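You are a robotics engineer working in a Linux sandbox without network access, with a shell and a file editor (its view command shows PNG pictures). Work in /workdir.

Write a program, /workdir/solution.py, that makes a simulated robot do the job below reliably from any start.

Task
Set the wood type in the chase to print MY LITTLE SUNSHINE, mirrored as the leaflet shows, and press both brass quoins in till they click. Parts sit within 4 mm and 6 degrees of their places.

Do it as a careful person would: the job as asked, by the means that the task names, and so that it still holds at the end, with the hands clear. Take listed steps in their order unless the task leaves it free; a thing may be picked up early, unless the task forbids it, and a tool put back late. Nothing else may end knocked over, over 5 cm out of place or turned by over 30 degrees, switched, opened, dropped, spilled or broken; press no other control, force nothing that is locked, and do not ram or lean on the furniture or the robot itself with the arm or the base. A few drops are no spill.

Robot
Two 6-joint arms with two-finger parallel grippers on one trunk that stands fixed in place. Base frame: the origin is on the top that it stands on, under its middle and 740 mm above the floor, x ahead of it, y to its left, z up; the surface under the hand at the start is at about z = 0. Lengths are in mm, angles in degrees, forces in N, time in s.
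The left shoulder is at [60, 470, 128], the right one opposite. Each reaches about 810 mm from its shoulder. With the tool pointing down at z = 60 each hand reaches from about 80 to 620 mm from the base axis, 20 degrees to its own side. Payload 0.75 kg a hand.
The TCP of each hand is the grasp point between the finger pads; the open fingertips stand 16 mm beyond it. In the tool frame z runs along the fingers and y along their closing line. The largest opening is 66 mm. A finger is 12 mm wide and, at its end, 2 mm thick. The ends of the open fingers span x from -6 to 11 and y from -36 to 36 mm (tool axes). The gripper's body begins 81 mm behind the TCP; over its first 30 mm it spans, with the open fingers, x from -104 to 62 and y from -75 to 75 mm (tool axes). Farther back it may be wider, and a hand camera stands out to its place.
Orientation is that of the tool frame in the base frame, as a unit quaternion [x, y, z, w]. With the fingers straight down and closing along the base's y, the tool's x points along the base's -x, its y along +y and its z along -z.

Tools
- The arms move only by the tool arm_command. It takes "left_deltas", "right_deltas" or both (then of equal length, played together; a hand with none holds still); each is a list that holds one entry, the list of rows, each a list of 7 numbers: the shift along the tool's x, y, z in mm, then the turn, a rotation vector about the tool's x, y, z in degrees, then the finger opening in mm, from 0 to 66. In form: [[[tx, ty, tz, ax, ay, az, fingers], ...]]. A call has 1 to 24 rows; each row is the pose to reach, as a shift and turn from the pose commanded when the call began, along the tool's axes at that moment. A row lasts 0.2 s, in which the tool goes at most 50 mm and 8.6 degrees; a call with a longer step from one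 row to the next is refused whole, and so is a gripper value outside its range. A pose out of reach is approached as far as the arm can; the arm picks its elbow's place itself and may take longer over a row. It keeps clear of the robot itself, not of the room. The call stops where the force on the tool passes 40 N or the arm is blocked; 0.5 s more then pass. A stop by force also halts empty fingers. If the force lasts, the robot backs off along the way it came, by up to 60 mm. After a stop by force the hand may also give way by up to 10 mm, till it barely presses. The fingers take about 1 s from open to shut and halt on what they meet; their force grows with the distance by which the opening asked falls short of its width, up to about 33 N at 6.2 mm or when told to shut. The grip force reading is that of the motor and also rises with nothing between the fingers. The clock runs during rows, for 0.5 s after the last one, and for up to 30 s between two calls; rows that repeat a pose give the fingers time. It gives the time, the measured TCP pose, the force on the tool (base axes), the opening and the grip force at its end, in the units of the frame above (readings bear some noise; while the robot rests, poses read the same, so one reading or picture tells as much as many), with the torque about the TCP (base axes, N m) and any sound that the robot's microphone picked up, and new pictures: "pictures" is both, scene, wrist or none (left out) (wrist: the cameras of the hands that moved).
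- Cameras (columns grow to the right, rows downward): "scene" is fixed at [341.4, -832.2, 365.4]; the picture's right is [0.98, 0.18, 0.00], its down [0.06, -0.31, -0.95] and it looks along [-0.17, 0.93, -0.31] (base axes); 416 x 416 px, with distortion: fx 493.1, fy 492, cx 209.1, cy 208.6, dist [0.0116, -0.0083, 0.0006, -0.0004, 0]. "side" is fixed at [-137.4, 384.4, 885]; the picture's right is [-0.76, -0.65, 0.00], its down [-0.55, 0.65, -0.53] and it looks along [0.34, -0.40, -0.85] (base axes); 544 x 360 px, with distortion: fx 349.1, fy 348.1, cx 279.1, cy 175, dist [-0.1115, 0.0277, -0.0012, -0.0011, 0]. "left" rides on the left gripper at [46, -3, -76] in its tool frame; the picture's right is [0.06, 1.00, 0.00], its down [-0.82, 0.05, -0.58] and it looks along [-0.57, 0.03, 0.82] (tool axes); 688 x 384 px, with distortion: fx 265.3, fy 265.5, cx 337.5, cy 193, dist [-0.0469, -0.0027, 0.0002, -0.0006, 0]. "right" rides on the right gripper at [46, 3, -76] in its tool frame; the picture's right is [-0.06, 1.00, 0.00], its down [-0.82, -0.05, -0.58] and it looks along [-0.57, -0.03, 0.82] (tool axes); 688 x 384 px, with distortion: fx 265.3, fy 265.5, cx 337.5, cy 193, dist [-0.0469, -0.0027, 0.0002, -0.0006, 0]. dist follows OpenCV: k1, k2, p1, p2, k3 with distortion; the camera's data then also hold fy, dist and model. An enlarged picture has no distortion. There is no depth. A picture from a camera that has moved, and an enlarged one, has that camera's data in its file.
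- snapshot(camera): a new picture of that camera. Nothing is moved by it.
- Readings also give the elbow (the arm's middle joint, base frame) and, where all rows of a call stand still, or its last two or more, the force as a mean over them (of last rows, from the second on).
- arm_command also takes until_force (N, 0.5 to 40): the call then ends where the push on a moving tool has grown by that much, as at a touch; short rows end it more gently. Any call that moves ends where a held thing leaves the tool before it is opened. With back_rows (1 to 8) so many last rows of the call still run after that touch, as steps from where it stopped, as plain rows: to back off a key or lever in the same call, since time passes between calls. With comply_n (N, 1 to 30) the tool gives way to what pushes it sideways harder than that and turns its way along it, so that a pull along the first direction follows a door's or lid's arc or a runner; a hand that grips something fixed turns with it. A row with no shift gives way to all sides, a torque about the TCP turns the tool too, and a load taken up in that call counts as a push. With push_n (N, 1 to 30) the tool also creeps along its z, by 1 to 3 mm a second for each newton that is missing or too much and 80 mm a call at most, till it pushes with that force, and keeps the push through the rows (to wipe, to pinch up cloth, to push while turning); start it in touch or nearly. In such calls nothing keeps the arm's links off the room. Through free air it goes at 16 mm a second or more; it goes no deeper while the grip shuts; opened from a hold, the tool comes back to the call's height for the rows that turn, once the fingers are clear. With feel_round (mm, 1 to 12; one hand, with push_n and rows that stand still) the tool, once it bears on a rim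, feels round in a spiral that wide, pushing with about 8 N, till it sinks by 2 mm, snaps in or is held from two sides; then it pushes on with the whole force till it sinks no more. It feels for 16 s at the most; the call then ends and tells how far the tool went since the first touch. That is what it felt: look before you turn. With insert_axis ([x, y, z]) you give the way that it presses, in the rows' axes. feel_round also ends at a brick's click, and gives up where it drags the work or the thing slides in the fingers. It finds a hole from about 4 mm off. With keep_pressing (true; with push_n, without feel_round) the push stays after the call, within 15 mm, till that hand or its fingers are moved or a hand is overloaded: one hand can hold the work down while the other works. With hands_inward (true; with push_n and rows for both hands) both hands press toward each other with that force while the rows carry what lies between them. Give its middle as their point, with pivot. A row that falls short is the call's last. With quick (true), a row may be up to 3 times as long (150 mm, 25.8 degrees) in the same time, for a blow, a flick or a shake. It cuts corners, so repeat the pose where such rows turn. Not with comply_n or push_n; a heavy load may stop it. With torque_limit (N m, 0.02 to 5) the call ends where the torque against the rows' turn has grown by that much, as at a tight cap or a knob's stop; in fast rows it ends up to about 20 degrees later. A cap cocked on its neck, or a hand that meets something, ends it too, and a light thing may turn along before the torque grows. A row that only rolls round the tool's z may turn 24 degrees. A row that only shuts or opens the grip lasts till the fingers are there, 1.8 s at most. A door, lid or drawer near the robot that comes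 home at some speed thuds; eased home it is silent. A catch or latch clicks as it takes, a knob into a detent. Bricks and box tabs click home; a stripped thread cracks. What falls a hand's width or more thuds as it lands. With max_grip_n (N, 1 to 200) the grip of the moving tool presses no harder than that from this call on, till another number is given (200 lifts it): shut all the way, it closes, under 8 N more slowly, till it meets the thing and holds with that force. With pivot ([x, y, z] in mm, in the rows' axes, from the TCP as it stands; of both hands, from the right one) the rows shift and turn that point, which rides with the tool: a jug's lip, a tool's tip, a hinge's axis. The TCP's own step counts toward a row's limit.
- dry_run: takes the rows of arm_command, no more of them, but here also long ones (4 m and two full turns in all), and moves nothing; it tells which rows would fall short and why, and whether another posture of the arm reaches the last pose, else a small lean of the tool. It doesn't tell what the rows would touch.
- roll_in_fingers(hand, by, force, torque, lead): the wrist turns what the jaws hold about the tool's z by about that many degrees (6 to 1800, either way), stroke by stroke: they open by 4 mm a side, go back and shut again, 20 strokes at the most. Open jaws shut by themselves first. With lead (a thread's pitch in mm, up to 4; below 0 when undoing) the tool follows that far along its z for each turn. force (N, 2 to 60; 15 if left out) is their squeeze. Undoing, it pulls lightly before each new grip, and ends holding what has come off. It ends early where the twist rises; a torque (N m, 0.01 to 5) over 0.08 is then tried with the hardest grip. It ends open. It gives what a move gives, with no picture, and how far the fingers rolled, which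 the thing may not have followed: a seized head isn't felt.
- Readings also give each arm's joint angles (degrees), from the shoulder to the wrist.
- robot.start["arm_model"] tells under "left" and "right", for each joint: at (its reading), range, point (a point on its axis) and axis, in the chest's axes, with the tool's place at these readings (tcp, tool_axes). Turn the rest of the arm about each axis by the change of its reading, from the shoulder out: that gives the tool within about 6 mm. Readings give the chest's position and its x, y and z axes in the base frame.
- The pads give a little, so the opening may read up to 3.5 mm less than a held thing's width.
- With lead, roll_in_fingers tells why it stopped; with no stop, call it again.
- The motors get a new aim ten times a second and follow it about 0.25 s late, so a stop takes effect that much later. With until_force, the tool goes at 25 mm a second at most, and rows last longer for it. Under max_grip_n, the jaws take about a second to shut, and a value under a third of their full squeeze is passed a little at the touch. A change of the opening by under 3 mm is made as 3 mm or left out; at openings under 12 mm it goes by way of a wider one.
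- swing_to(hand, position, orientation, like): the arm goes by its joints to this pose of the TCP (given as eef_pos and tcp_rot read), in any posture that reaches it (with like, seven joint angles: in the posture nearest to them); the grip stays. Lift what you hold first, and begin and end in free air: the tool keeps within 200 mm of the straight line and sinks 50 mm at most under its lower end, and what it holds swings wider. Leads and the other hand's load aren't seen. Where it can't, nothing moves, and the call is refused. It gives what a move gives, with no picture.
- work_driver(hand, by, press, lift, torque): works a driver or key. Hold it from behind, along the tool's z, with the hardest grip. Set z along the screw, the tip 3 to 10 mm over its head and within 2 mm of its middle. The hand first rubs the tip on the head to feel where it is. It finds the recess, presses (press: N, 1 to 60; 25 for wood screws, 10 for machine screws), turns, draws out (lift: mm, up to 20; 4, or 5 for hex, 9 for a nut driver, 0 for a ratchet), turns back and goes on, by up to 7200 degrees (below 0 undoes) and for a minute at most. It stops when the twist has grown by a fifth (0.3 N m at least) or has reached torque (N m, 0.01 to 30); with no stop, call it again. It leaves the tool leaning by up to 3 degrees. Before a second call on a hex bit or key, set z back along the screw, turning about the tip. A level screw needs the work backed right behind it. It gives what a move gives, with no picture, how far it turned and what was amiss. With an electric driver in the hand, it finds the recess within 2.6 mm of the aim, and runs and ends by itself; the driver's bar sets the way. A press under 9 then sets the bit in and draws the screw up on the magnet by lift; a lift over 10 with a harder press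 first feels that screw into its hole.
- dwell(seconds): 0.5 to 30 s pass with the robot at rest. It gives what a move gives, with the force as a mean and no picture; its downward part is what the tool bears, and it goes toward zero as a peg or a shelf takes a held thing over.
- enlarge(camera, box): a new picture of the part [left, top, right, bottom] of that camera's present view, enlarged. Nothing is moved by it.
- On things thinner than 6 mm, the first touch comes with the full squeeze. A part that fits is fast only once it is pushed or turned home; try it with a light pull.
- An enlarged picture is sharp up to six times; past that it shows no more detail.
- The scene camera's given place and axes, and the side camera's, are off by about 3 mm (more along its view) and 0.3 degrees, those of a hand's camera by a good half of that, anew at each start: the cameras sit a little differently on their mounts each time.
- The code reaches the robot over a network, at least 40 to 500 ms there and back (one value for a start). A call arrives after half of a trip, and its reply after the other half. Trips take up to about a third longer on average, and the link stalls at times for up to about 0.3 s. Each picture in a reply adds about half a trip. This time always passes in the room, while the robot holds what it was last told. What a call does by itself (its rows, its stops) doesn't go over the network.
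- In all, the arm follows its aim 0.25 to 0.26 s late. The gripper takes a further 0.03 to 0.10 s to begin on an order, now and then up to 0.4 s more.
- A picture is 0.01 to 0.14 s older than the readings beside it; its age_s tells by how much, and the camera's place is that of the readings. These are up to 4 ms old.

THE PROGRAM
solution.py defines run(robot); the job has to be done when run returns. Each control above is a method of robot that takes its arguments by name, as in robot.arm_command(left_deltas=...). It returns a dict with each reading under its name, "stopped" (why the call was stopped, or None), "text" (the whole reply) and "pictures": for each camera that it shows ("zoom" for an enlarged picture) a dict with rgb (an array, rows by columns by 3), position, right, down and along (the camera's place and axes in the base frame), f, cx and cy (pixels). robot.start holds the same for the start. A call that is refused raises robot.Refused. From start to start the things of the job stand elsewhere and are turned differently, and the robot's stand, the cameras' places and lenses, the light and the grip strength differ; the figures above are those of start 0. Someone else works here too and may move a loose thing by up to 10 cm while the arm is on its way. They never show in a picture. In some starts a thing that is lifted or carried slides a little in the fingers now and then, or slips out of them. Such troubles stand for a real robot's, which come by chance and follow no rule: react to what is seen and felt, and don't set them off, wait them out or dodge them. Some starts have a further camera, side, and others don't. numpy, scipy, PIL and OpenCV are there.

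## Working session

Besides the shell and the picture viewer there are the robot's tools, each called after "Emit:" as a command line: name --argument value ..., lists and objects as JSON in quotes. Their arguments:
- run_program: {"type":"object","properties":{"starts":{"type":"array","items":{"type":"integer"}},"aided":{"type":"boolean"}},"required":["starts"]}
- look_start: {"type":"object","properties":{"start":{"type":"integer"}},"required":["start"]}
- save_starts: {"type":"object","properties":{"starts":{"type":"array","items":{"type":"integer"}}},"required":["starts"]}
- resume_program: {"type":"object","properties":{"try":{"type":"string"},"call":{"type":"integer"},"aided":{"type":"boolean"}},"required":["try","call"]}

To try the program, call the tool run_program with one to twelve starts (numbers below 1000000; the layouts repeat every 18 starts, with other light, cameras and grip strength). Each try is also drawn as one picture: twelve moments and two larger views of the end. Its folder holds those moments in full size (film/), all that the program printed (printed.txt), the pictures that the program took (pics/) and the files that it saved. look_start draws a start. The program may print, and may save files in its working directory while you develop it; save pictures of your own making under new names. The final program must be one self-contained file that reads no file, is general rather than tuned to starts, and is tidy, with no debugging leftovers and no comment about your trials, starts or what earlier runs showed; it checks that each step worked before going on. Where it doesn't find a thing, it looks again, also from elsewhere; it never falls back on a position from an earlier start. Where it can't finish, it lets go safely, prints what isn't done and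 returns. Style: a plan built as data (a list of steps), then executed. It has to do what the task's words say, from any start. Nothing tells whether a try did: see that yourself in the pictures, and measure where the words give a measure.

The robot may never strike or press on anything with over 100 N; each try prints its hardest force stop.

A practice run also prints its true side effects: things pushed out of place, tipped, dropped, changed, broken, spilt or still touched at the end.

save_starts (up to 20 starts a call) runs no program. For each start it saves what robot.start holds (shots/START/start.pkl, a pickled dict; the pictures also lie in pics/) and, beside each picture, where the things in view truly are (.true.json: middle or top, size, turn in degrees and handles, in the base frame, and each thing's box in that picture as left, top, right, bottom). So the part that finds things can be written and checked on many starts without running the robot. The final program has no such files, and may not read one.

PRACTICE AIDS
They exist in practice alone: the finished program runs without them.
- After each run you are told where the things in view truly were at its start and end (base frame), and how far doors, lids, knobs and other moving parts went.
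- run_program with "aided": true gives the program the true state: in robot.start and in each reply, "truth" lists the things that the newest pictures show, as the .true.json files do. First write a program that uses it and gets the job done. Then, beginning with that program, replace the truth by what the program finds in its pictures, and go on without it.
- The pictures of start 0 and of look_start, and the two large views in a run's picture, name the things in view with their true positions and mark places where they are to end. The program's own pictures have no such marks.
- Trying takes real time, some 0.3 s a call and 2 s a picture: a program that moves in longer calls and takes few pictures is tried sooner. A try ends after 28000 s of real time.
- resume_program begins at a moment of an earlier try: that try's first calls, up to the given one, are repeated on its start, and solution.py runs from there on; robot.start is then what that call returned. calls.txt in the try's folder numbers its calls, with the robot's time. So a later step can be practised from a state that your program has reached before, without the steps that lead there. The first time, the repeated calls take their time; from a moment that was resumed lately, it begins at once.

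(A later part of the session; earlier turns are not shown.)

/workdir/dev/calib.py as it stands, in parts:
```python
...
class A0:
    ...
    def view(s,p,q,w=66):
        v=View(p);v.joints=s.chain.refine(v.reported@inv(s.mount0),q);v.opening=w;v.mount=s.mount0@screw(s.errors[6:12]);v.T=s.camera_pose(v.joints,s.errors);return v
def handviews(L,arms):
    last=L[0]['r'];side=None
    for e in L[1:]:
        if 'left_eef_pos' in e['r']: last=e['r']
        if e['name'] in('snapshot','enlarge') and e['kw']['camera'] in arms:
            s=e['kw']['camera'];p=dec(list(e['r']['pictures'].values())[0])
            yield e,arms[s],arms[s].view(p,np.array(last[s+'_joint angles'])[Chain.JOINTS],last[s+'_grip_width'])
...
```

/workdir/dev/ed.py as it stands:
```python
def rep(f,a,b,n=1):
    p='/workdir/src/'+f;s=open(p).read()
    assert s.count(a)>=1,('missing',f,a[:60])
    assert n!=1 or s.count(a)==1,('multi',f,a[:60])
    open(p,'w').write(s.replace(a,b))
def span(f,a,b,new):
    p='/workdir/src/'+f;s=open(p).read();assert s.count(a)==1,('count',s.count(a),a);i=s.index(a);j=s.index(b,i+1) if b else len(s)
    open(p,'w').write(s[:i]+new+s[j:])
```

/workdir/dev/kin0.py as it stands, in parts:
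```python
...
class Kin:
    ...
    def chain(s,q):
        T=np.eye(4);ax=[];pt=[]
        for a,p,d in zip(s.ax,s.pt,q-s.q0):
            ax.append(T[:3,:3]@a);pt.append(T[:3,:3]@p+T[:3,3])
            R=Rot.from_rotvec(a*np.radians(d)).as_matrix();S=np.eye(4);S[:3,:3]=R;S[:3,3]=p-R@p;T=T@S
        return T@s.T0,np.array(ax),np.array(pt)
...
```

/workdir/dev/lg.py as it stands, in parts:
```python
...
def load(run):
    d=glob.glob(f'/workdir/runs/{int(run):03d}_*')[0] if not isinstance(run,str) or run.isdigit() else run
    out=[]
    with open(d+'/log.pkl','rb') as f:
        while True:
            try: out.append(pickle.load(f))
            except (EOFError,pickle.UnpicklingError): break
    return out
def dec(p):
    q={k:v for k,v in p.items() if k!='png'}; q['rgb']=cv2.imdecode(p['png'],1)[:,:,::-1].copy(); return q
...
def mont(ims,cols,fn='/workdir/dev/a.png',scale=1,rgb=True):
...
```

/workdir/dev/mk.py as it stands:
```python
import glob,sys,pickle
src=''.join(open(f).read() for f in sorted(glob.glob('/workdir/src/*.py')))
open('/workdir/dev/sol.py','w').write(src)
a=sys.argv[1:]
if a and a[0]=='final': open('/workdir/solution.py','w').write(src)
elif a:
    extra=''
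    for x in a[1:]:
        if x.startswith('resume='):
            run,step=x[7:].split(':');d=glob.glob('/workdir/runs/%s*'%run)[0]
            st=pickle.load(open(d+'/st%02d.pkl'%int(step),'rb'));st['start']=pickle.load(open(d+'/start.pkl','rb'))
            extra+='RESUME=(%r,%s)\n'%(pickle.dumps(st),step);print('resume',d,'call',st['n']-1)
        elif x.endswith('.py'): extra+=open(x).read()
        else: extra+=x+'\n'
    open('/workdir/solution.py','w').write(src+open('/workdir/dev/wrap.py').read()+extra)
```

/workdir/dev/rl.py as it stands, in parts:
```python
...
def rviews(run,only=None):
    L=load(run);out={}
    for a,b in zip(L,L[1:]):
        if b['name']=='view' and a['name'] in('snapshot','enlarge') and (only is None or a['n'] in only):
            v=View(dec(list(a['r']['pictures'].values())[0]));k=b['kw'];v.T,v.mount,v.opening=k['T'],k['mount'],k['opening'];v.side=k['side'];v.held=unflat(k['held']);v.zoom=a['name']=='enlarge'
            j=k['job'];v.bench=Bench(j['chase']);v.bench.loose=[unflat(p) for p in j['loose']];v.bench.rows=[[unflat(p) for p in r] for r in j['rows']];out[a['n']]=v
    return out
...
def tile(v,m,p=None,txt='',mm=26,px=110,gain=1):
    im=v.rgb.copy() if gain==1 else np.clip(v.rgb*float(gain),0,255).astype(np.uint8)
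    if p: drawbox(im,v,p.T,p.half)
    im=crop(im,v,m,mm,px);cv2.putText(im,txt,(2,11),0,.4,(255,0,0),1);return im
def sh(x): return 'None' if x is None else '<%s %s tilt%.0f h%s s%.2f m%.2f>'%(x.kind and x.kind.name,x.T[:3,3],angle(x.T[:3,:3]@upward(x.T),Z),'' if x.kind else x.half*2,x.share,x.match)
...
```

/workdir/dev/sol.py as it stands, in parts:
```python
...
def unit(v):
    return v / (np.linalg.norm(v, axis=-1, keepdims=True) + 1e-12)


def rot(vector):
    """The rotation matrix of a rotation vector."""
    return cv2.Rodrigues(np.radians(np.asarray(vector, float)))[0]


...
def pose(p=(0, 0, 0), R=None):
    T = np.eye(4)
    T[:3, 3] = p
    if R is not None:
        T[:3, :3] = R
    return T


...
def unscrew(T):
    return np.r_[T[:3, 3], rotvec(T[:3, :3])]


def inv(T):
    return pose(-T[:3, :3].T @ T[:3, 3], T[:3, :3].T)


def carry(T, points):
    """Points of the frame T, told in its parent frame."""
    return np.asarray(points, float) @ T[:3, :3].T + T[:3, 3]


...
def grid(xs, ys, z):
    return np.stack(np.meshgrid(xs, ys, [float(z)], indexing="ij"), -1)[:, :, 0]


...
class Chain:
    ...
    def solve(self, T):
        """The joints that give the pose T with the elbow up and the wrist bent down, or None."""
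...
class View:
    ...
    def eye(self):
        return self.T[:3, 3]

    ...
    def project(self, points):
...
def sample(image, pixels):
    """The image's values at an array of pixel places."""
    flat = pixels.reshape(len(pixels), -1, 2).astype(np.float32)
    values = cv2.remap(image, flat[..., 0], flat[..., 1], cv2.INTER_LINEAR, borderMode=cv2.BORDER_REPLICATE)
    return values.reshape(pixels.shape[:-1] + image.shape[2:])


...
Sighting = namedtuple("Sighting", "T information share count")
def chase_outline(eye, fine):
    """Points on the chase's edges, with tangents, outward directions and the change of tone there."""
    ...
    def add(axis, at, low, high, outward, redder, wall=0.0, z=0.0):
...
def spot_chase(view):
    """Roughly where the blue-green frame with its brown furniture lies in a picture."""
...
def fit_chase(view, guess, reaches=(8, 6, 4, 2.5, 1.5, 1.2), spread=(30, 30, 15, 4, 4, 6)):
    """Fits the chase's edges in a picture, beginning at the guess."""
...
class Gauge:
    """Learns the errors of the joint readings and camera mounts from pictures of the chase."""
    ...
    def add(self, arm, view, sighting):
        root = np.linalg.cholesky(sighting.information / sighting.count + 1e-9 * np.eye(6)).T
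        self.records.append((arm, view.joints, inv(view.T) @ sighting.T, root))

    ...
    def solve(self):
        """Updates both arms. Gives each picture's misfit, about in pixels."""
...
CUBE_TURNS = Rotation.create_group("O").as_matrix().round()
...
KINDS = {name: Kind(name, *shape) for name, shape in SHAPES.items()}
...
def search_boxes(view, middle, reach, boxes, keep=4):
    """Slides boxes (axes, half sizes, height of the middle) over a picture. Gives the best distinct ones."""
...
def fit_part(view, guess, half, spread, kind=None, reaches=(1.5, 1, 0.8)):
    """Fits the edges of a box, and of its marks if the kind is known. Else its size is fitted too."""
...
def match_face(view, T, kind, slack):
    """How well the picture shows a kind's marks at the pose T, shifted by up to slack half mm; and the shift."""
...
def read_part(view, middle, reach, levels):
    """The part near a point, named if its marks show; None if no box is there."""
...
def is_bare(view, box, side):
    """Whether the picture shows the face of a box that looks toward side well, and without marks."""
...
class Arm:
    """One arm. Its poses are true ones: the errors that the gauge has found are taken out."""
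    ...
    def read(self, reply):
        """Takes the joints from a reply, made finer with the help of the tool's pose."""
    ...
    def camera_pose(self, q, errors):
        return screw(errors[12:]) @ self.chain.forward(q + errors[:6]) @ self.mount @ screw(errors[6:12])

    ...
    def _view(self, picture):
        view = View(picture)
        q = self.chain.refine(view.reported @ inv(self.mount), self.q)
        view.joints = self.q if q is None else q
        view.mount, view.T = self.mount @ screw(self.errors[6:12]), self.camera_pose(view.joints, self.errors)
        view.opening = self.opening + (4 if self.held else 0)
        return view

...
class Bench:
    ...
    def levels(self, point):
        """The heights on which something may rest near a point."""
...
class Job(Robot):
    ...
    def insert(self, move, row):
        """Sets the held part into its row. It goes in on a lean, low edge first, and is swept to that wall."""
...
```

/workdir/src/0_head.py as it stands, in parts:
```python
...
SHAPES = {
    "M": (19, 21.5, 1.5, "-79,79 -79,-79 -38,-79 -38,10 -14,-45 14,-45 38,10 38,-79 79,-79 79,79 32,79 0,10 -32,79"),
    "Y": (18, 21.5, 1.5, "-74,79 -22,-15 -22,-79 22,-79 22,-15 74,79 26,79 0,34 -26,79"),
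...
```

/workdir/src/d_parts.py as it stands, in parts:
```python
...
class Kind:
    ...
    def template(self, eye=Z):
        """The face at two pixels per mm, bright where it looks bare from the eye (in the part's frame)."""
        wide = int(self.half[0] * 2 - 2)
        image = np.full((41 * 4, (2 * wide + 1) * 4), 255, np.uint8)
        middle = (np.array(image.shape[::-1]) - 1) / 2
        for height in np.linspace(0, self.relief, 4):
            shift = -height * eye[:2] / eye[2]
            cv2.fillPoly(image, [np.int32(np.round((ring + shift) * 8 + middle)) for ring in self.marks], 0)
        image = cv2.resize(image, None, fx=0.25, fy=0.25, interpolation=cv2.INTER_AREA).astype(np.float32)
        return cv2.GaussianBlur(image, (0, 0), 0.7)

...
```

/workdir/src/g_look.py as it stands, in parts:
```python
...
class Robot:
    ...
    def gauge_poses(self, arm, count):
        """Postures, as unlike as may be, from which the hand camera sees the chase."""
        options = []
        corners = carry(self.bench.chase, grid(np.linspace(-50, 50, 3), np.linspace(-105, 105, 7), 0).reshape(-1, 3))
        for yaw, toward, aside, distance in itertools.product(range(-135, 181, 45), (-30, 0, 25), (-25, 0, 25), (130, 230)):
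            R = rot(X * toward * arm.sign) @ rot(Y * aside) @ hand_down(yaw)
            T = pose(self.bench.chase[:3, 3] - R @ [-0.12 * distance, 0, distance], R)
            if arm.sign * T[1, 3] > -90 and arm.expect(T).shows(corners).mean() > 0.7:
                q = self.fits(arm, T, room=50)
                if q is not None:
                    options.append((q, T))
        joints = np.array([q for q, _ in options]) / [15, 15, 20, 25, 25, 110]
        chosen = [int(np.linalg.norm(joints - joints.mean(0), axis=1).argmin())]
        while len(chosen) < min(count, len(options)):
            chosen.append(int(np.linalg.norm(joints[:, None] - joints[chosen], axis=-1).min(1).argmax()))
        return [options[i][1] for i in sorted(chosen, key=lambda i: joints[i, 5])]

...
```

View /workdir/dev/a.png

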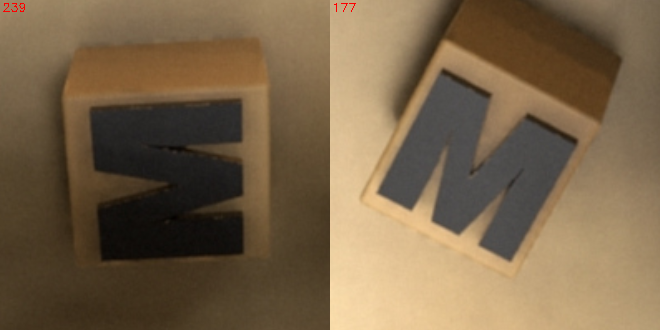

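```bash
cd /workdir/dev; cat > v1.py <<'E'
from rl import *
V=rviews(10,only=[239,177])
ims=[]
for n in (177,239):
    v=V[n];p=np.array([76,-207,12.])
    found=search_boxes(v,p,10,[(rot(Z*y),KINDS['M'].half,10.75) for y in range(0,180,2)])
    b=fit_part(v,found[0][1],found[0][2],(2,2,2,1,1,4));print(sh(b))
    T=b.T
    for k in (0,1):
        TT=T@pose(R=rot(Z*180*k))
        pts=carry(TT,grid(np.arange(-12,12.01,.05),-np.arange(-12,12.01,.05),b.half[2]+1.5).transpose(1,0,2))
        im=sample(v.rgb,v.project(pts))
        if TT[1,1]<0:
            im=np.clip(im*(1.8 if n==239 else 1),0,255).astype(np.uint8)
            ring=np.array([c.split(',') for c in "-79,79 -79,-79 -42,-79 -42,20 -18,-79 18,-79 42,20 42,-79 79,-79 79,79 24,79 0,-14 -24,79".split()],float)/10
            cv2.polylines(im,[np.int32(np.round((ring*[1,-1]+12)*20))],True,(255,0,0),1)
            ims.append(im)
mont(ims,2,scale=.8)
E
python v1.py
```

```text
<None [  76.9 -209.1   10.5] tilt1 h[19.4 20.4 22.9] s0.84 m0.00>
<None [  76.8 -207.1   10.9] tilt0 h[18.4 22.2 23.2] s0.94 m0.00>
```

View /workdir/dev/a.png

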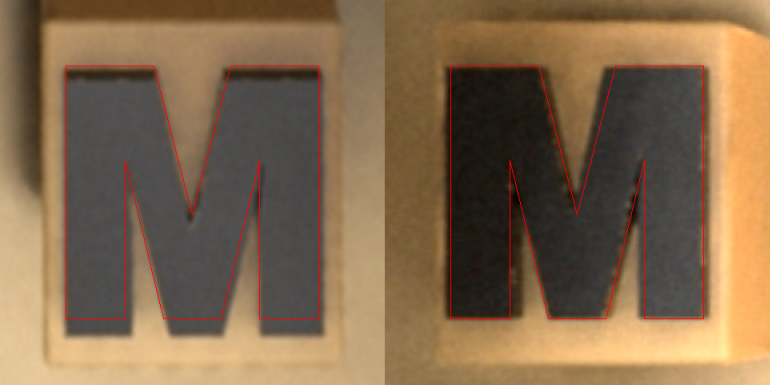

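```bash
cd /workdir/dev; python - <<'E'
from ed import *
span('0_head.py','    "M": (19','    "Y"','    "M": (19, 21.5, 1.5, "-79,79 -79,-79 -39,-79 -39,10 -17,-79 17,-79 39,10 39,-79 79,-79 79,79 22,79 0,-14 -22,79"),\n')
E
python mk.py; cat > v1.py <<'E'
from rl import *
ns=[124,151,167,191,230,233,242,245,270,282,301,316]
V=rviews(10,only=ns)
ims=[tile(V[n],np.array([437,48,15.]),None,str(n),mm=24,px=140) for n in ns]
mont(ims,6)
E
python v1.py; python - <<'E'
import sys;sys.path.insert(0,'/workdir/dev')
from rl import *
V=rviews(10,only=range(6,51))
for n,v in V.items():
    g=spot_chase(v);s=fit_chase(v,g)
    print(n,v.side,v.eye,unscrew(s.T),'%.2f'%s.share,s.count)
E
```

```text
8 right [302.3  56.1 220.4] [250.6  14.7  14.4   1.4   0.5   0.9] 0.72 360
10 right [169.2 -30.5 213.2] [236.9  18.3  25.2   1.5  -1.6   3. ] 0.89 392
12 right [ 328.8 -143.7  284.1] [258.7  10.1  17.4   0.8  -2.7   0.3] 0.82 427
14 right [ 381.1 -190.7  220.2] [257.9   2.7   5.2  -0.5  -3.3  -0.5] 0.95 474
16 right [165.  -49.2 200.7] [247.7  15.8  23.7   1.9  -2.3   2.3] 0.95 458
18 right [298.6 -28.8 222.2] [250.5   9.7  11.5   1.3  -2.2  -0.3] 0.79 339
20 right [ 121.9 -189.8  218.8] [241.3  19.2  30.8   1.5  -2.2   2.3] 0.86 504
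23 right [256.3 -35.7 224.4] [249.4   8.9  19.7   2.1  -2.5   1. ] 0.82 339
25 right [256.8  73.7 221.1] [249.2  13.1  16.    0.9  -1.9   0.7] 0.83 322
27 right [433.  -72.4 264.4] [254.9   8.3   8.5   0.5  -2.5  -0.8] 0.92 508
32 left [170.   51.5 210.1] [234.5  -6.5  19.3  -4.8   3.9   4.2] 0.92 347
34 left [451.9 137.7 230.7] [238.9 -31.7  21.1  -3.    6.5   5. ] 0.90 518
36 left [397.1  18.  173.3] [244.  -20.5  29.4  -3.7   1.1   4. ] 0.98 520
38 left [252.9 230.3 244.7] [253.8 -21.6  42.8  -4.3   2.7   5.8] 0.95 484
40 left [249.2  75.2 223.7] [235.7 -19.4  23.   -4.7   2.2   4.6] 0.86 372
42 left [110.8 -58.1 160.6] [240.8 -14.6   7.2  -4.3   1.9   1.4] 0.97 491
44 left [ 75.7 183.  210.2] [225.1 -10.1  18.6  -4.    5.8   3.4] 0.96 566
46 left [ 78.4 -43.3 271.8] [224.7 -17.6   9.2  -4.4   3.8   2.5] 1.00 447
48 left [257.2  62.4 226. ] [252.  -13.9  32.3  -3.3   1.4   6.6] 0.79 306
50 left [433.3  94.  261.9] [253.2 -26.2  36.8  -3.5   1.6   5.7] 0.98 473
```

View /workdir/dev/a.png

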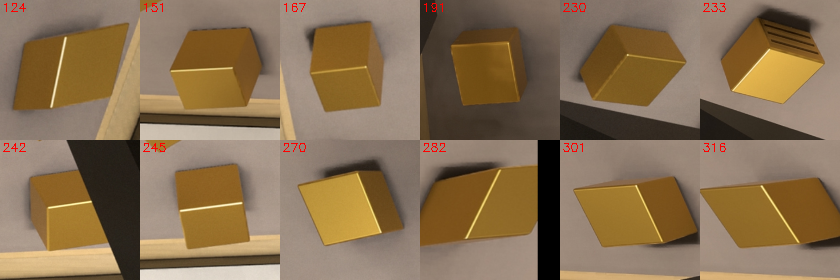

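```bash
cd /workdir/dev; cat > v1.py <<'E'
from rl import *
V=rviews(10,only=[233]);v=V[233]
p=read_part(v,np.array([437,48,14.]),10,[7]);print(sh(p))
box=p;ims=[]
for turn in CUBE_TURNS:
    kind=KINDS['quoin']
    if np.abs(abs(turn.T) @ box.half - kind.half).max() < 1.8:
        T = box.T @ pose(R=turn)
        T = T @ pose(Z * (abs(turn[:, 2]) @ box.half - kind.half[2]))
        face = carry(T, Z * kind.half[2]);eye = unit(view.eye - face) @ T[:3, :3] if 0 else unit(v.eye-face)@T[:3,:3]
        print(eye*10,match_face(v,T,kind,3),is_bare(v,box,T[:3,2]))
        if eye[2]>.3:
            pts=face+grid(np.arange(-9,9,.1),np.arange(-12,12,.1),0).transpose(1,0,2)@T[:3,:3].T
            ims.append(sample(v.rgb,v.project(pts)))
mont(ims+[tile(v,p.T[:3,3],p,'',px=240)],6)
E
python v1.py; cat > v2.py <<'E'
from rl import *
L=load(10)
class Rb: start=None
st=pickle.load(open('/workdir/runs/010_start3/start.pkl','rb'))
for c,p in st['pictures'].items(): p['rgb']=np.zeros((384,688,3),np.uint8)
Rb.start=st
arms=[Arm(Rb,'right'),Arm(Rb,'left')]
recs=[]
for e in L:
    if e['name']=='snapshot' and 6<e['n']<122:
        side=e['kw']['camera'];arm=arms[side=='left'];
        prev=[x for x in L if x['n']==e['n']-1 and x['name']!='view'][0]
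        arm.read(prev['r']);v=arm._view(dec(e['r']['pictures'][side]))
        g=spot_chase(v);s=g is not None and fit_chase(v,g)
        if s and s.share>.6 and s.count>120: recs.append((e['n'],side,v.joints,arm.q.copy(),v.T,s.T,s.information,s.share,s.count,prev['r'][side+'_ft_force']))
pickle.dump(recs,open('cal10.pkl','wb'))
G=Gauge(arms,pose((250,0,17)))
class V_: pass
for n,side,j,q,T,sT,inf,share,c,F in recs:
    v=V_();v.joints=j;v.T=T;G.add(arms[side=='left'],v,Sighting(sT,inf,share,c))
m=G.solve();m=G.solve()
for r,rec,mm in zip(recs,G.records,m):
    arm=rec[0];d=unscrew(inv(G.chase)@arm.camera_pose(rec[1],arm.errors)@rec[2])
    if r[1]=='left' or mm>1.5: print(r[0],r[1],r[2],'dq%.2f'%abs(r[2]-r[3]).max(),'m%.1f'%mm,d,'%.2f'%r[7],r[8],r[9])
E
python v2.py
```

```text
<None [439.6  50.8  14.8] tilt2 h[19.5 21.9 15.5] s0.90 m0.00>
[ 6.4 -4.3 -6.4] (0.0, array([0., 0., 0.])) False
[-6.4  4.3 -6.4] (0.0, array([0., 0., 0.])) False
[-6.8 -4.6  5.7] (0.02583392895758152, array([-1.5,  1.5,  0. ])) True
[6.8 4.6 5.7] (0.023412300273776054, array([1.5, 1. , 0. ])) True
[-6.7  6.2  4. ] (0.423046350479126, array([0.5, 0.5, 0. ])) False
[ 6.4  6.  -4.8] (0.0, array([0., 0., 0.])) False
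[ 6.7 -6.2  4. ] (0.42102280259132385, array([-0.5, -1.5,  0. ])) False
[-6.4 -6.  -4.8] (0.0, array([0., 0., 0.])) False
18 right [ 55.7  55.3  21.1  22.9 116.5  18.5] dq0.16 m1.5 [ 0.2  0.7  0.2  0.7  0.6 -0.2] 0.79 339 [-13.0, -18.8, -4.2]
32 left [  80.3    0.9  117.9  -38.    33.9 -156.3] dq0.24 m0.5 [ 0.4  0.5 -1.6  0.1 -1.3  0.1] 0.92 347 [-2.9, 11.9, -1.0]
34 left [  33.8   25.8   69.2   37.9   91.7 -154.3] dq0.16 m4.5 [-17.4  -2.4 -16.8   0.7   5.6  -0.7] 0.90 518 [-16.7, 10.2, -4.9]
36 left [  52.7   54.7   25.2   21.8  115.2 -120.3] dq0.22 m5.8 [ 2.8 -4.   2.3 -0.   0.1 -0.4] 0.98 520 [-12.1, 16.6, -3.9]
38 left [ 48.2 -11.3 112.5  23.   57.9 -50.3] dq0.18 m0.5 [ 0.3  1.   1.1  0.3  0.6 -0.1] 0.95 484 [8.8, -10.6, 3.9]
40 left [ 66.5  25.6  69.2   0.1  85.4 -23.7] dq0.16 m0.7 [-0.   0.3 -0.8 -0.2  0.1 -0.1] 0.86 372 [-7.6, 18.3, -6.2]
42 left [ 86.   58.5  22.4 -30.7 118.6  69.8] dq0.10 m3.3 [ 1.3 -2.1 -0.6  0.3 -0.4 -0.4] 0.97 491 [-0.2, 25.0, -2.7]
44 left [ 91.1 -17.5 126.1 -35.7  48.   71.8] dq0.24 m1.1 [-0.4 -0.4  1.1 -0.1 -0.1 -0. ] 0.96 566 [-2.0, -14.0, 2.4]
46 left [ 90.7  24.5  61.5 -25.1  93.8 133.9] dq0.23 m1.6 [-0.6 -1.  -0.2  0.1 -0.2 -0. ] 1.00 447 [0.5, 22.0, -8.1]
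48 left [ 57.5   4.7 107.3  22.7  44.5 134.5] dq0.24 m0.8 [-0.1  0.2 -0.6  1.2 -1.3  0.1] 0.79 306 [7.5, -14.7, 1.1]
50 left [ 35.9  26.4  66.2  38.1  92.4 164. ] dq0.33 m1.3 [-0.8  0.3  0.   0.1  0.4 -0.1] 0.98 473 [-17.6, 12.6, -5.7]
55 left [  82.1    1.   116.6  -34.6   32.9 -150.5] dq0.24 m0.4 [-0.1 -0.3  0.3  0.3 -0.3  0.2] 0.96 473 [0.8, -15.8, -0.9]
57 left [  87.2   26.7   53.6  -21.4   94.7 -137.2] dq0.16 m0.5 [ 0.1 -0.8 -1.1  1.1 -0.2  0.1] 0.78 389 [-1.1, 23.6, -10.2]
59 left [  56.1    3.6  109.1   27.    40.4 -133.2] dq0.22 m1.7 [ 0.3  0.2 -0.9 -0.   0.8  0.1] 0.89 445 [8.3, -13.4, -0.6]
61 left [  53.4   55.2   22.7   26.4  112.7 -115. ] dq0.22 m26.4 [  9.2 -13.4  14.3  -2.7  -1.6  -0.5] 0.99 541 [-15.6, 22.4, -5.0]
63 left [ 65.2  30.2  41.2   3.8 105.3 -65.4] dq0.24 m1.2 [-0.1  0.6 -3.  -1.8  0.5  0.3] 0.77 420 [13.4, -27.2, 12.6]
65 left [ 33.2  16.5  84.   41.9  84.  -64.3] dq0.16 m1.7 [-1.  -0.9 -0.2 -0.4  1.   0.2] 0.94 506 [17.1, -10.9, 2.1]
67 left [ 50.6 -12.2 112.5  25.8  54.4 -43.4] dq0.18 m0.4 [0.2 1.2 0.8 0.2 0.4 0. ] 0.93 496 [11.5, -9.9, 2.7]
69 left [ 67.5  25.9  67.9   3.8  82.8 -18.3] dq0.15 m1.1 [-0.   0.2 -1.5 -0.1  0.1 -0.1] 0.80 394 [-7.6, 19.2, -5.6]
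71 left [ 83.7  20.3  83.  -21.7  72.7   4.3] dq0.22 m0.8 [ 0.   0.2 -0.7 -0.2 -0.3 -0.2] 0.96 478 [2.6, -19.8, 1.8]
73 left [ 54.8  44.1  41.4  25.6 104.9  18.3] dq0.22 m0.6 [-0.1  1.1 -0.7 -0.8  0.7  0.1] 0.79 390 [-15.1, 20.5, -5.3]
75 left [ 93.4 -16.4 124.3 -32.6  47.1  78. ] dq0.18 m1.0 [-0.8 -0.2  1.3  0.  -0.1  0.1] 0.95 584 [-0.9, -13.7, 3.0]
77 left [ 70.8  39.8  24.    3.9 112.9 119.8] dq0.50 m5.4 [ 2.3 -3.2  0.8  0.4 -0.8 -0.3] 0.77 382 [-9.0, 23.8, -12.1]
79 left [ 91.3  25.9  57.9 -21.2  93.2 137.8] dq0.34 m0.6 [ 0.3 -0.2 -0.7  0.2 -0.7 -0. ] 0.99 555 [-0.4, -27.1, 7.3]
81 left [ 59.1   3.9 107.3  25.   40.7 141.5] dq0.21 m1.1 [-0.1  0.7 -1.3  0.8 -0.4  0.2] 0.74 365 [9.3, -14.1, 0.1]
83 left [ 68.7  32.6  56.4   3.8  87.4 163. ] dq0.42 m0.9 [-0.1 -1.  -1.2  0.9 -0.3 -0. ] 0.84 399 [-7.8, 22.7, -8.0]
85 left [ 44.3  24.3  84.   43.9  70.9 164.2] dq0.25 m0.8 [-0.2  0.4  0.  -0.1  0.3  0.1] 1.00 461 [13.8, -14.1, -0.7]
```

View /workdir/dev/a.png

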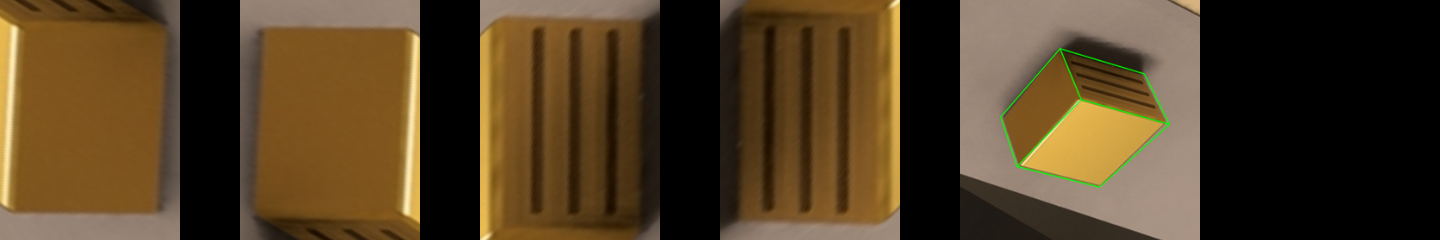

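```bash
cd /workdir/dev; cat > v1.py <<'E'
from rl import *
V=rviews(10,only=[34,61,36,77]);ims=[]
L=load(10)
for n,v in V.items():
    g=spot_chase(v);s=fit_chase(v,g);im=v.rgb.copy()
    pts=chase_outline(carry(inv(s.T),v.eye),True)[0]
    for p in v.project(carry(s.T,pts)): cv2.circle(im,tuple(np.int32(p)),1,(255,0,0),-1)
    cv2.putText(im,str(n),(5,20),0,.7,(255,255,0),2);ims.append(im)
    for e in L:
        if e['name']!='view' and n-1<=e['n']<=n+0: print(e['n'],e['name'],e['r'].get('t'),e['r'].get('left_joint angles'),e['r'].get('left_eef_pos'),{c:p.get('age_s') for c,p in e['r']['pictures'].items()},e['r']['text'][:150] if n==61 else '')
mont(ims,2,scale=.7)
E
python v1.py
```

```text
33 arm_command 81.8 [33.7, 25.9, 0.0, 69.0, 37.9, 91.6, -154.3] [378.0, 110.2, 189.3] {} 
34 snapshot None None None {'left': 0.09} 
35 arm_command 84.9 [52.6, 54.9, 0.0, 25.1, 21.9, 115.3, -120.3] [322.4, 15.9, 123.8] {} 
36 snapshot None None None {'left': 0.084} 
60 arm_command 144.1 [53.4, 55.4, 0.0, 22.5, 26.5, 112.6, -115.0] [312.3, -7.2, 135.1] {} t: 144.1
left_eef_pos: [312.3, -7.2, 135.1]
left_tcp_rot: [0.971, 0.031, -0.233, 0.035]
left_ft_force: [-15.6, 22.4, -5.0]
left_mean force: [-15.24, 2
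61 snapshot None None None {'left': 0.067} taken
76 arm_command 171.8 [70.8, 40.3, 0.0, 23.5, 3.9, 113.3, 119.9] [219.2, -23.5, 252.0] {} 
77 snapshot None None None {'left': 0.071} 
```

View /workdir/dev/a.png

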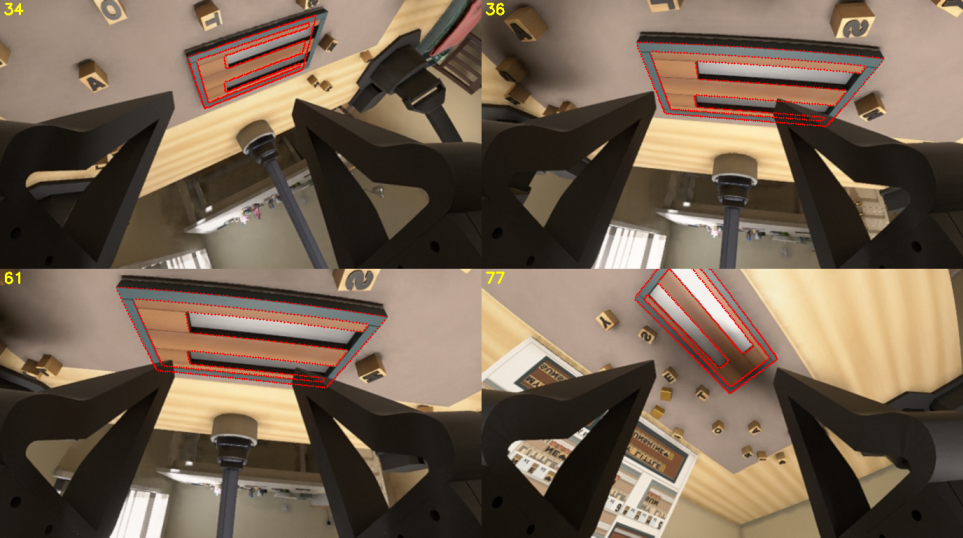

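```bash
cd /workdir/dev; cat > v2.py <<'E'
from rl import *
import sys
run=int(sys.argv[1]);top=int(sys.argv[2])
L=load(run)
class Rb: start=None
Rb.start=[e for e in L if e['name']=='start'][0]['r'];Rb.start['pictures']={c:dec(p) for c,p in Rb.start['pictures'].items()}
arms=[Arm(Rb,'right'),Arm(Rb,'left')]
recs=[];prev=None
for e in L:
    if e['name']=='arm_command': prev=e
    if e['name']=='snapshot' and 6<e['n']<top:
        side=e['kw']['camera'];arm=arms[side=='left'];
        arm.read(prev['r']);v=arm._view(dec(e['r']['pictures'][side]))
        g=spot_chase(v);s=g is not None and fit_chase(v,g)
        rows=list(prev['kw'].values())[0][0]
        if s and s.share>.6 and s.count>120: recs.append((e['n'],side,v.joints,arm.q.copy(),v.T,s.T,s.information,s.share,s.count,len(rows)))
G=Gauge(arms,pose((250,0,17)))
class V_: pass
for n,side,j,q,T,sT,inf,share,c,F in recs:
    v=V_();v.joints=j;v.T=T;G.add(arms[side=='left'],v,Sighting(sT,inf,share,c))
m=G.solve();m=G.solve()
last=None
for r,rec,mm in zip(recs,G.records,m):
    arm=rec[0];d=unscrew(inv(G.chase)@arm.camera_pose(rec[1],arm.errors)@rec[2])
    if r[2][2]<36 or mm>1.9: print(r[0],r[1],r[2],'from',last,'m%.1f'%mm,d,r[9])
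    last=r[2].round()
print(arms[0].chain.range.T)
E
python v2.py 10 122; python v2.py 9 53
```

```text
18 right [ 55.7  55.3  21.1  22.9 116.5  18.5] from [ 83.  24.  78. -26.  77.  -1.] m1.5 [ 0.2  0.7  0.2  0.7  0.6 -0.2] 14
34 left [  33.8   25.8   69.2   37.9   91.7 -154.3] from [  80.    1.  118.  -38.   34. -156.] m4.5 [-17.4  -2.4 -16.8   0.7   5.6  -0.7] 23
36 left [  52.7   54.7   25.2   21.8  115.2 -120.3] from [  34.   26.   69.   38.   92. -154.] m5.8 [ 2.8 -4.   2.3 -0.   0.1 -0.4] 10
42 left [ 86.   58.5  22.4 -30.7 118.6  69.8] from [ 66.  26.  69.   0.  85. -24.] m3.3 [ 1.3 -2.1 -0.6  0.3 -0.4 -0.4] 16
61 left [  53.4   55.2   22.7   26.4  112.7 -115. ] from [  56.    4.  109.   27.   40. -133.] m26.4 [  9.2 -13.4  14.3  -2.7  -1.6  -0.5] 15
77 left [ 70.8  39.8  24.    3.9 112.9 119.8] from [ 93. -16. 124. -33.  47.  78.] m5.4 [ 2.3 -3.2  0.8  0.4 -0.8 -0.3] 17
100 right [ 55.   50.7  31.6  19.7 109.  -75.4] from [ 51.  -8. 108.  20.  55. -93.] m0.9 [-0.1 -0.1  0.3  0.   0.2 -0.1] 14
[[-175. -104.    2. -175. -105. -175.]
 [ 175.   70.  178.  175.  126.  175.]]
20 right [ 55.1  54.8  22.   22.9 116.5  62.9] from [ 66.  29.  64.  -0.  87. -24.] m0.8 [ 0.3 -0.8  0.7  0.5  0.5 -0.1] 16
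42 left [ 53.3  53.2  26.2  21.6 114.5 -30.1] from [ 49.  -9. 110.  23.  57. -49.] m0.7 [-0.6 -0.6 -0.7 -0.3  0.3  0.2] 15
[[-175. -104.    2. -175. -105. -175.]
 [ 175.   70.  178.  175.  126.  175.]]
```

```bash
cd /workdir/dev; python - <<'E'
from ed import *
rep('d_parts.py','''        wide = int(self.half[0] * 2 - 2)
        image = np.full((41 * 4, (2 * wide + 1) * 4), 255, np.uint8)
''','''        wide, long = np.int32(2 * self.half[:2] - (2 if self.relief else 5))
        image = np.full(((2 * long + 1) * 4, (2 * wide + 1) * 4), 255, np.uint8)
''')
rep('g_look.py','''                if q is not None:
                    options.append((q, T))
''','''                if q is not None and q[2] > 35:
                    options.append((q, T))
''')
E
python mk.py; cat > v1.py <<'E'
from rl import *
V=rviews(10,only=[233,154,239,177,132,169])
for n,v in V.items():
    p={233:[437,48,14.],154:[386,34,15.]}.get(n,[77,-207,12.]);p=np.array(p)
    print(n,sh(read_part(v,p,10,v.bench.levels(p))))
E
python v1.py; python mk.py dev 'EDIT=lambda p:p[:6]+p[-1:]' resume=010:2
```

```text
132 <M [  83.1 -207.9   14.3] tilt1 h s0.78 m0.98>
154 <quoin [385.1  34.7  16.3] tilt0 h s0.87 m0.95>
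169 <None [  77.5 -206.5   10.8] tilt1 h[20.3 22.6 22.1] s0.95 m0.00>
177 <M [  76.3 -210.1   15.2] tilt2 h s0.95 m0.95>
233 <None [439.6  50.8  14.8] tilt2 h[19.5 21.9 15.5] s0.90 m0.00>
239 <M [  76.7 -207.1   12.2] tilt0 h s0.81 m0.95>
resume /workdir/runs/010_start3 call 235
```

```bash
cd /workdir/dev; cat > v1.py <<'E'
from rl import *
V=rviews(10,only=[233]);v=V[233]
p=read_part(v,np.array([437,48,14.]),10,[7]);print(sh(p))
box=p;ims=[]
for turn in CUBE_TURNS:
    kind=KINDS['quoin']
    if np.abs(abs(turn.T) @ box.half - kind.half).max() < 1.8:
        T = box.T @ pose(R=turn)
        T = T @ pose(Z * (abs(turn[:, 2]) @ box.half - kind.half[2]))
        m,s=match_face(v,T,kind,3)
        if m>.3:
            f=fit_part(v,T@pose(s),kind.half,(3,3,3,4,4,4),kind);print(m,s,sh(f),match_face(v,f.T,kind,2))
            for TT in (T@pose(s),f.T):
              pts=carry(TT,grid(np.arange(-9,9,.1),np.arange(-12,12,.1),10).transpose(1,0,2))
              ims.append(sample(v.rgb,v.project(pts)))
mont(ims+[tile(v,p.T[:3,3],f,'',px=240)],5,scale=.7)
E
python v1.py
```

```text
<None [439.6  50.8  14.8] tilt2 h[19.5 21.9 15.5] s0.90 m0.00>
0.672383189201355 [0.5 0.  0. ] <quoin [438.2  48.4  12.2] tilt1 h s0.89 m0.71> (0.7112036347389221, array([0. , 0.5, 0. ]))
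0.672383189201355 [-0.5  0.   0. ] <quoin [438.2  48.4  12.2] tilt1 h s0.89 m0.70> (0.7098475098609924, array([ 0. , -0.5,  0. ]))
```

Emit:
resume_program --try "010_start3" --call 235

```text
start 3: the program ran to its end; ended at 1303 s after 532 calls; force stops 0; side effects: none; picture: runs/011_start3/film.png
truly, at the start (base frame, mm): letter m type block middle [88.0, -210.0, 12.0], turned 146.0 degrees; letter y type block middle [360.0, -122.0, 19.0], turned -10.0 degrees; blank spacing block middle [389.0, -412.0, 10.0], turned 139.0 degrees; letter l type block middle [181.0, 273.0, 19.0], turned 92.0 degrees; letter i type block middle [362.0, 308.0, 19.0], turned -131.0 degrees; letter t type block middle [357.0, -262.0, 19.0], turned 50.0 degrees; letter t type block middle [343.0, 73.0, 19.0], turned -174.0 degrees; letter l type block middle [169.0, 311.0, 19.0], turned 146.0 degrees; letter e type block middle [360.0, 6.0, 19.0], turned -8.0 degrees; letter s type block middle [331.0, -65.0, 19.0], turned -171.0 degrees; letter u type block middle [263.0, 294.0, 19.0], turned 83.0 degrees; letter n type block middle [239.0, -140.0, 19.0], turned 61.0 degrees; letter s type block middle [441.0, -75.0, 19.0], turned -17.0 degrees; letter h type block middle [214.0, 338.0, 19.0], turned -71.0 degrees; letter i type block middle [460.0, 113.0, 19.0], turned 15.0 degrees; letter n type block middle [131.0, -153.0, 12.0], turned -55.0 degrees
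truly, at the end (base frame, mm): letter m type block middle [273.0, -92.0, 22.0], turned -90.0 degrees; letter y type block middle [272.0, -73.0, 22.0], turned -90.0 degrees; blank spacing block middle [273.0, -56.0, 20.0], turned 90.0 degrees; letter l type block middle [181.0, 273.0, 19.0], turned 92.0 degrees; letter i type block middle [362.0, 308.0, 19.0], turned -131.0 degrees; letter t type block middle [357.0, -262.0, 19.0], turned 50.0 degrees; letter t type block middle [343.0, 73.0, 19.0], turned -174.0 degrees; letter l type block middle [169.0, 311.0, 19.0], turned 146.0 degrees; letter e type block middle [360.0, 6.0, 19.0], turned -8.0 degrees; letter s type block middle [331.0, -65.0, 19.0], turned -171.0 degrees; letter u type block middle [263.0, 294.0, 19.0], turned 83.0 degrees; letter n type block middle [239.0, -140.0, 19.0], turned 61.0 degrees; letter s type block middle [441.0, -75.0, 19.0], turned -17.0 degrees; letter h type block middle [214.0, 338.0, 19.0], turned -71.0 degrees; letter i type block middle [460.0, 113.0, 19.0], turned 15.0 degrees; letter n type block middle [131.0, -153.0, 12.0], turned -55.0 degrees
,'wb'));say('=== step',i,t,'wall %.0f'%(time.time()-T0));return a(job,*args)
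                                                                                                                                ~^^^^^^^^^^^
  File "solution.py", line 1733, in g
    try: r=f(self,*a,**k)
           ~^^^^^^^^^^^^^
  File "solution.py", line 1647, in set_part
    part = self.find(name, slot[:3, 3])
  File "solution.py", line 1425, in find
    self.identify_all()
    ~~~~~~~~~~~~~~~~~^^
  File "solution.py", line 1416, in identify_all
    self.identify(box)
    ~~~~~~~~~~~~~^^^^^
  File "solution.py", line 1733, in g
    try: r=f(self,*a,**k)
           ~^^^^^^^^^^^^^
  File "solution.py", line 1336, in identify
    self.travel(arm, T, WIDE_OPEN)
    ~~~~~~~~~~~^^^^^^^^^^^^^^^^^^^
  File "solution.py", line 1163, in travel
    raise Stopped("no way with room")
<run_path>.Stopped: no way with room
```

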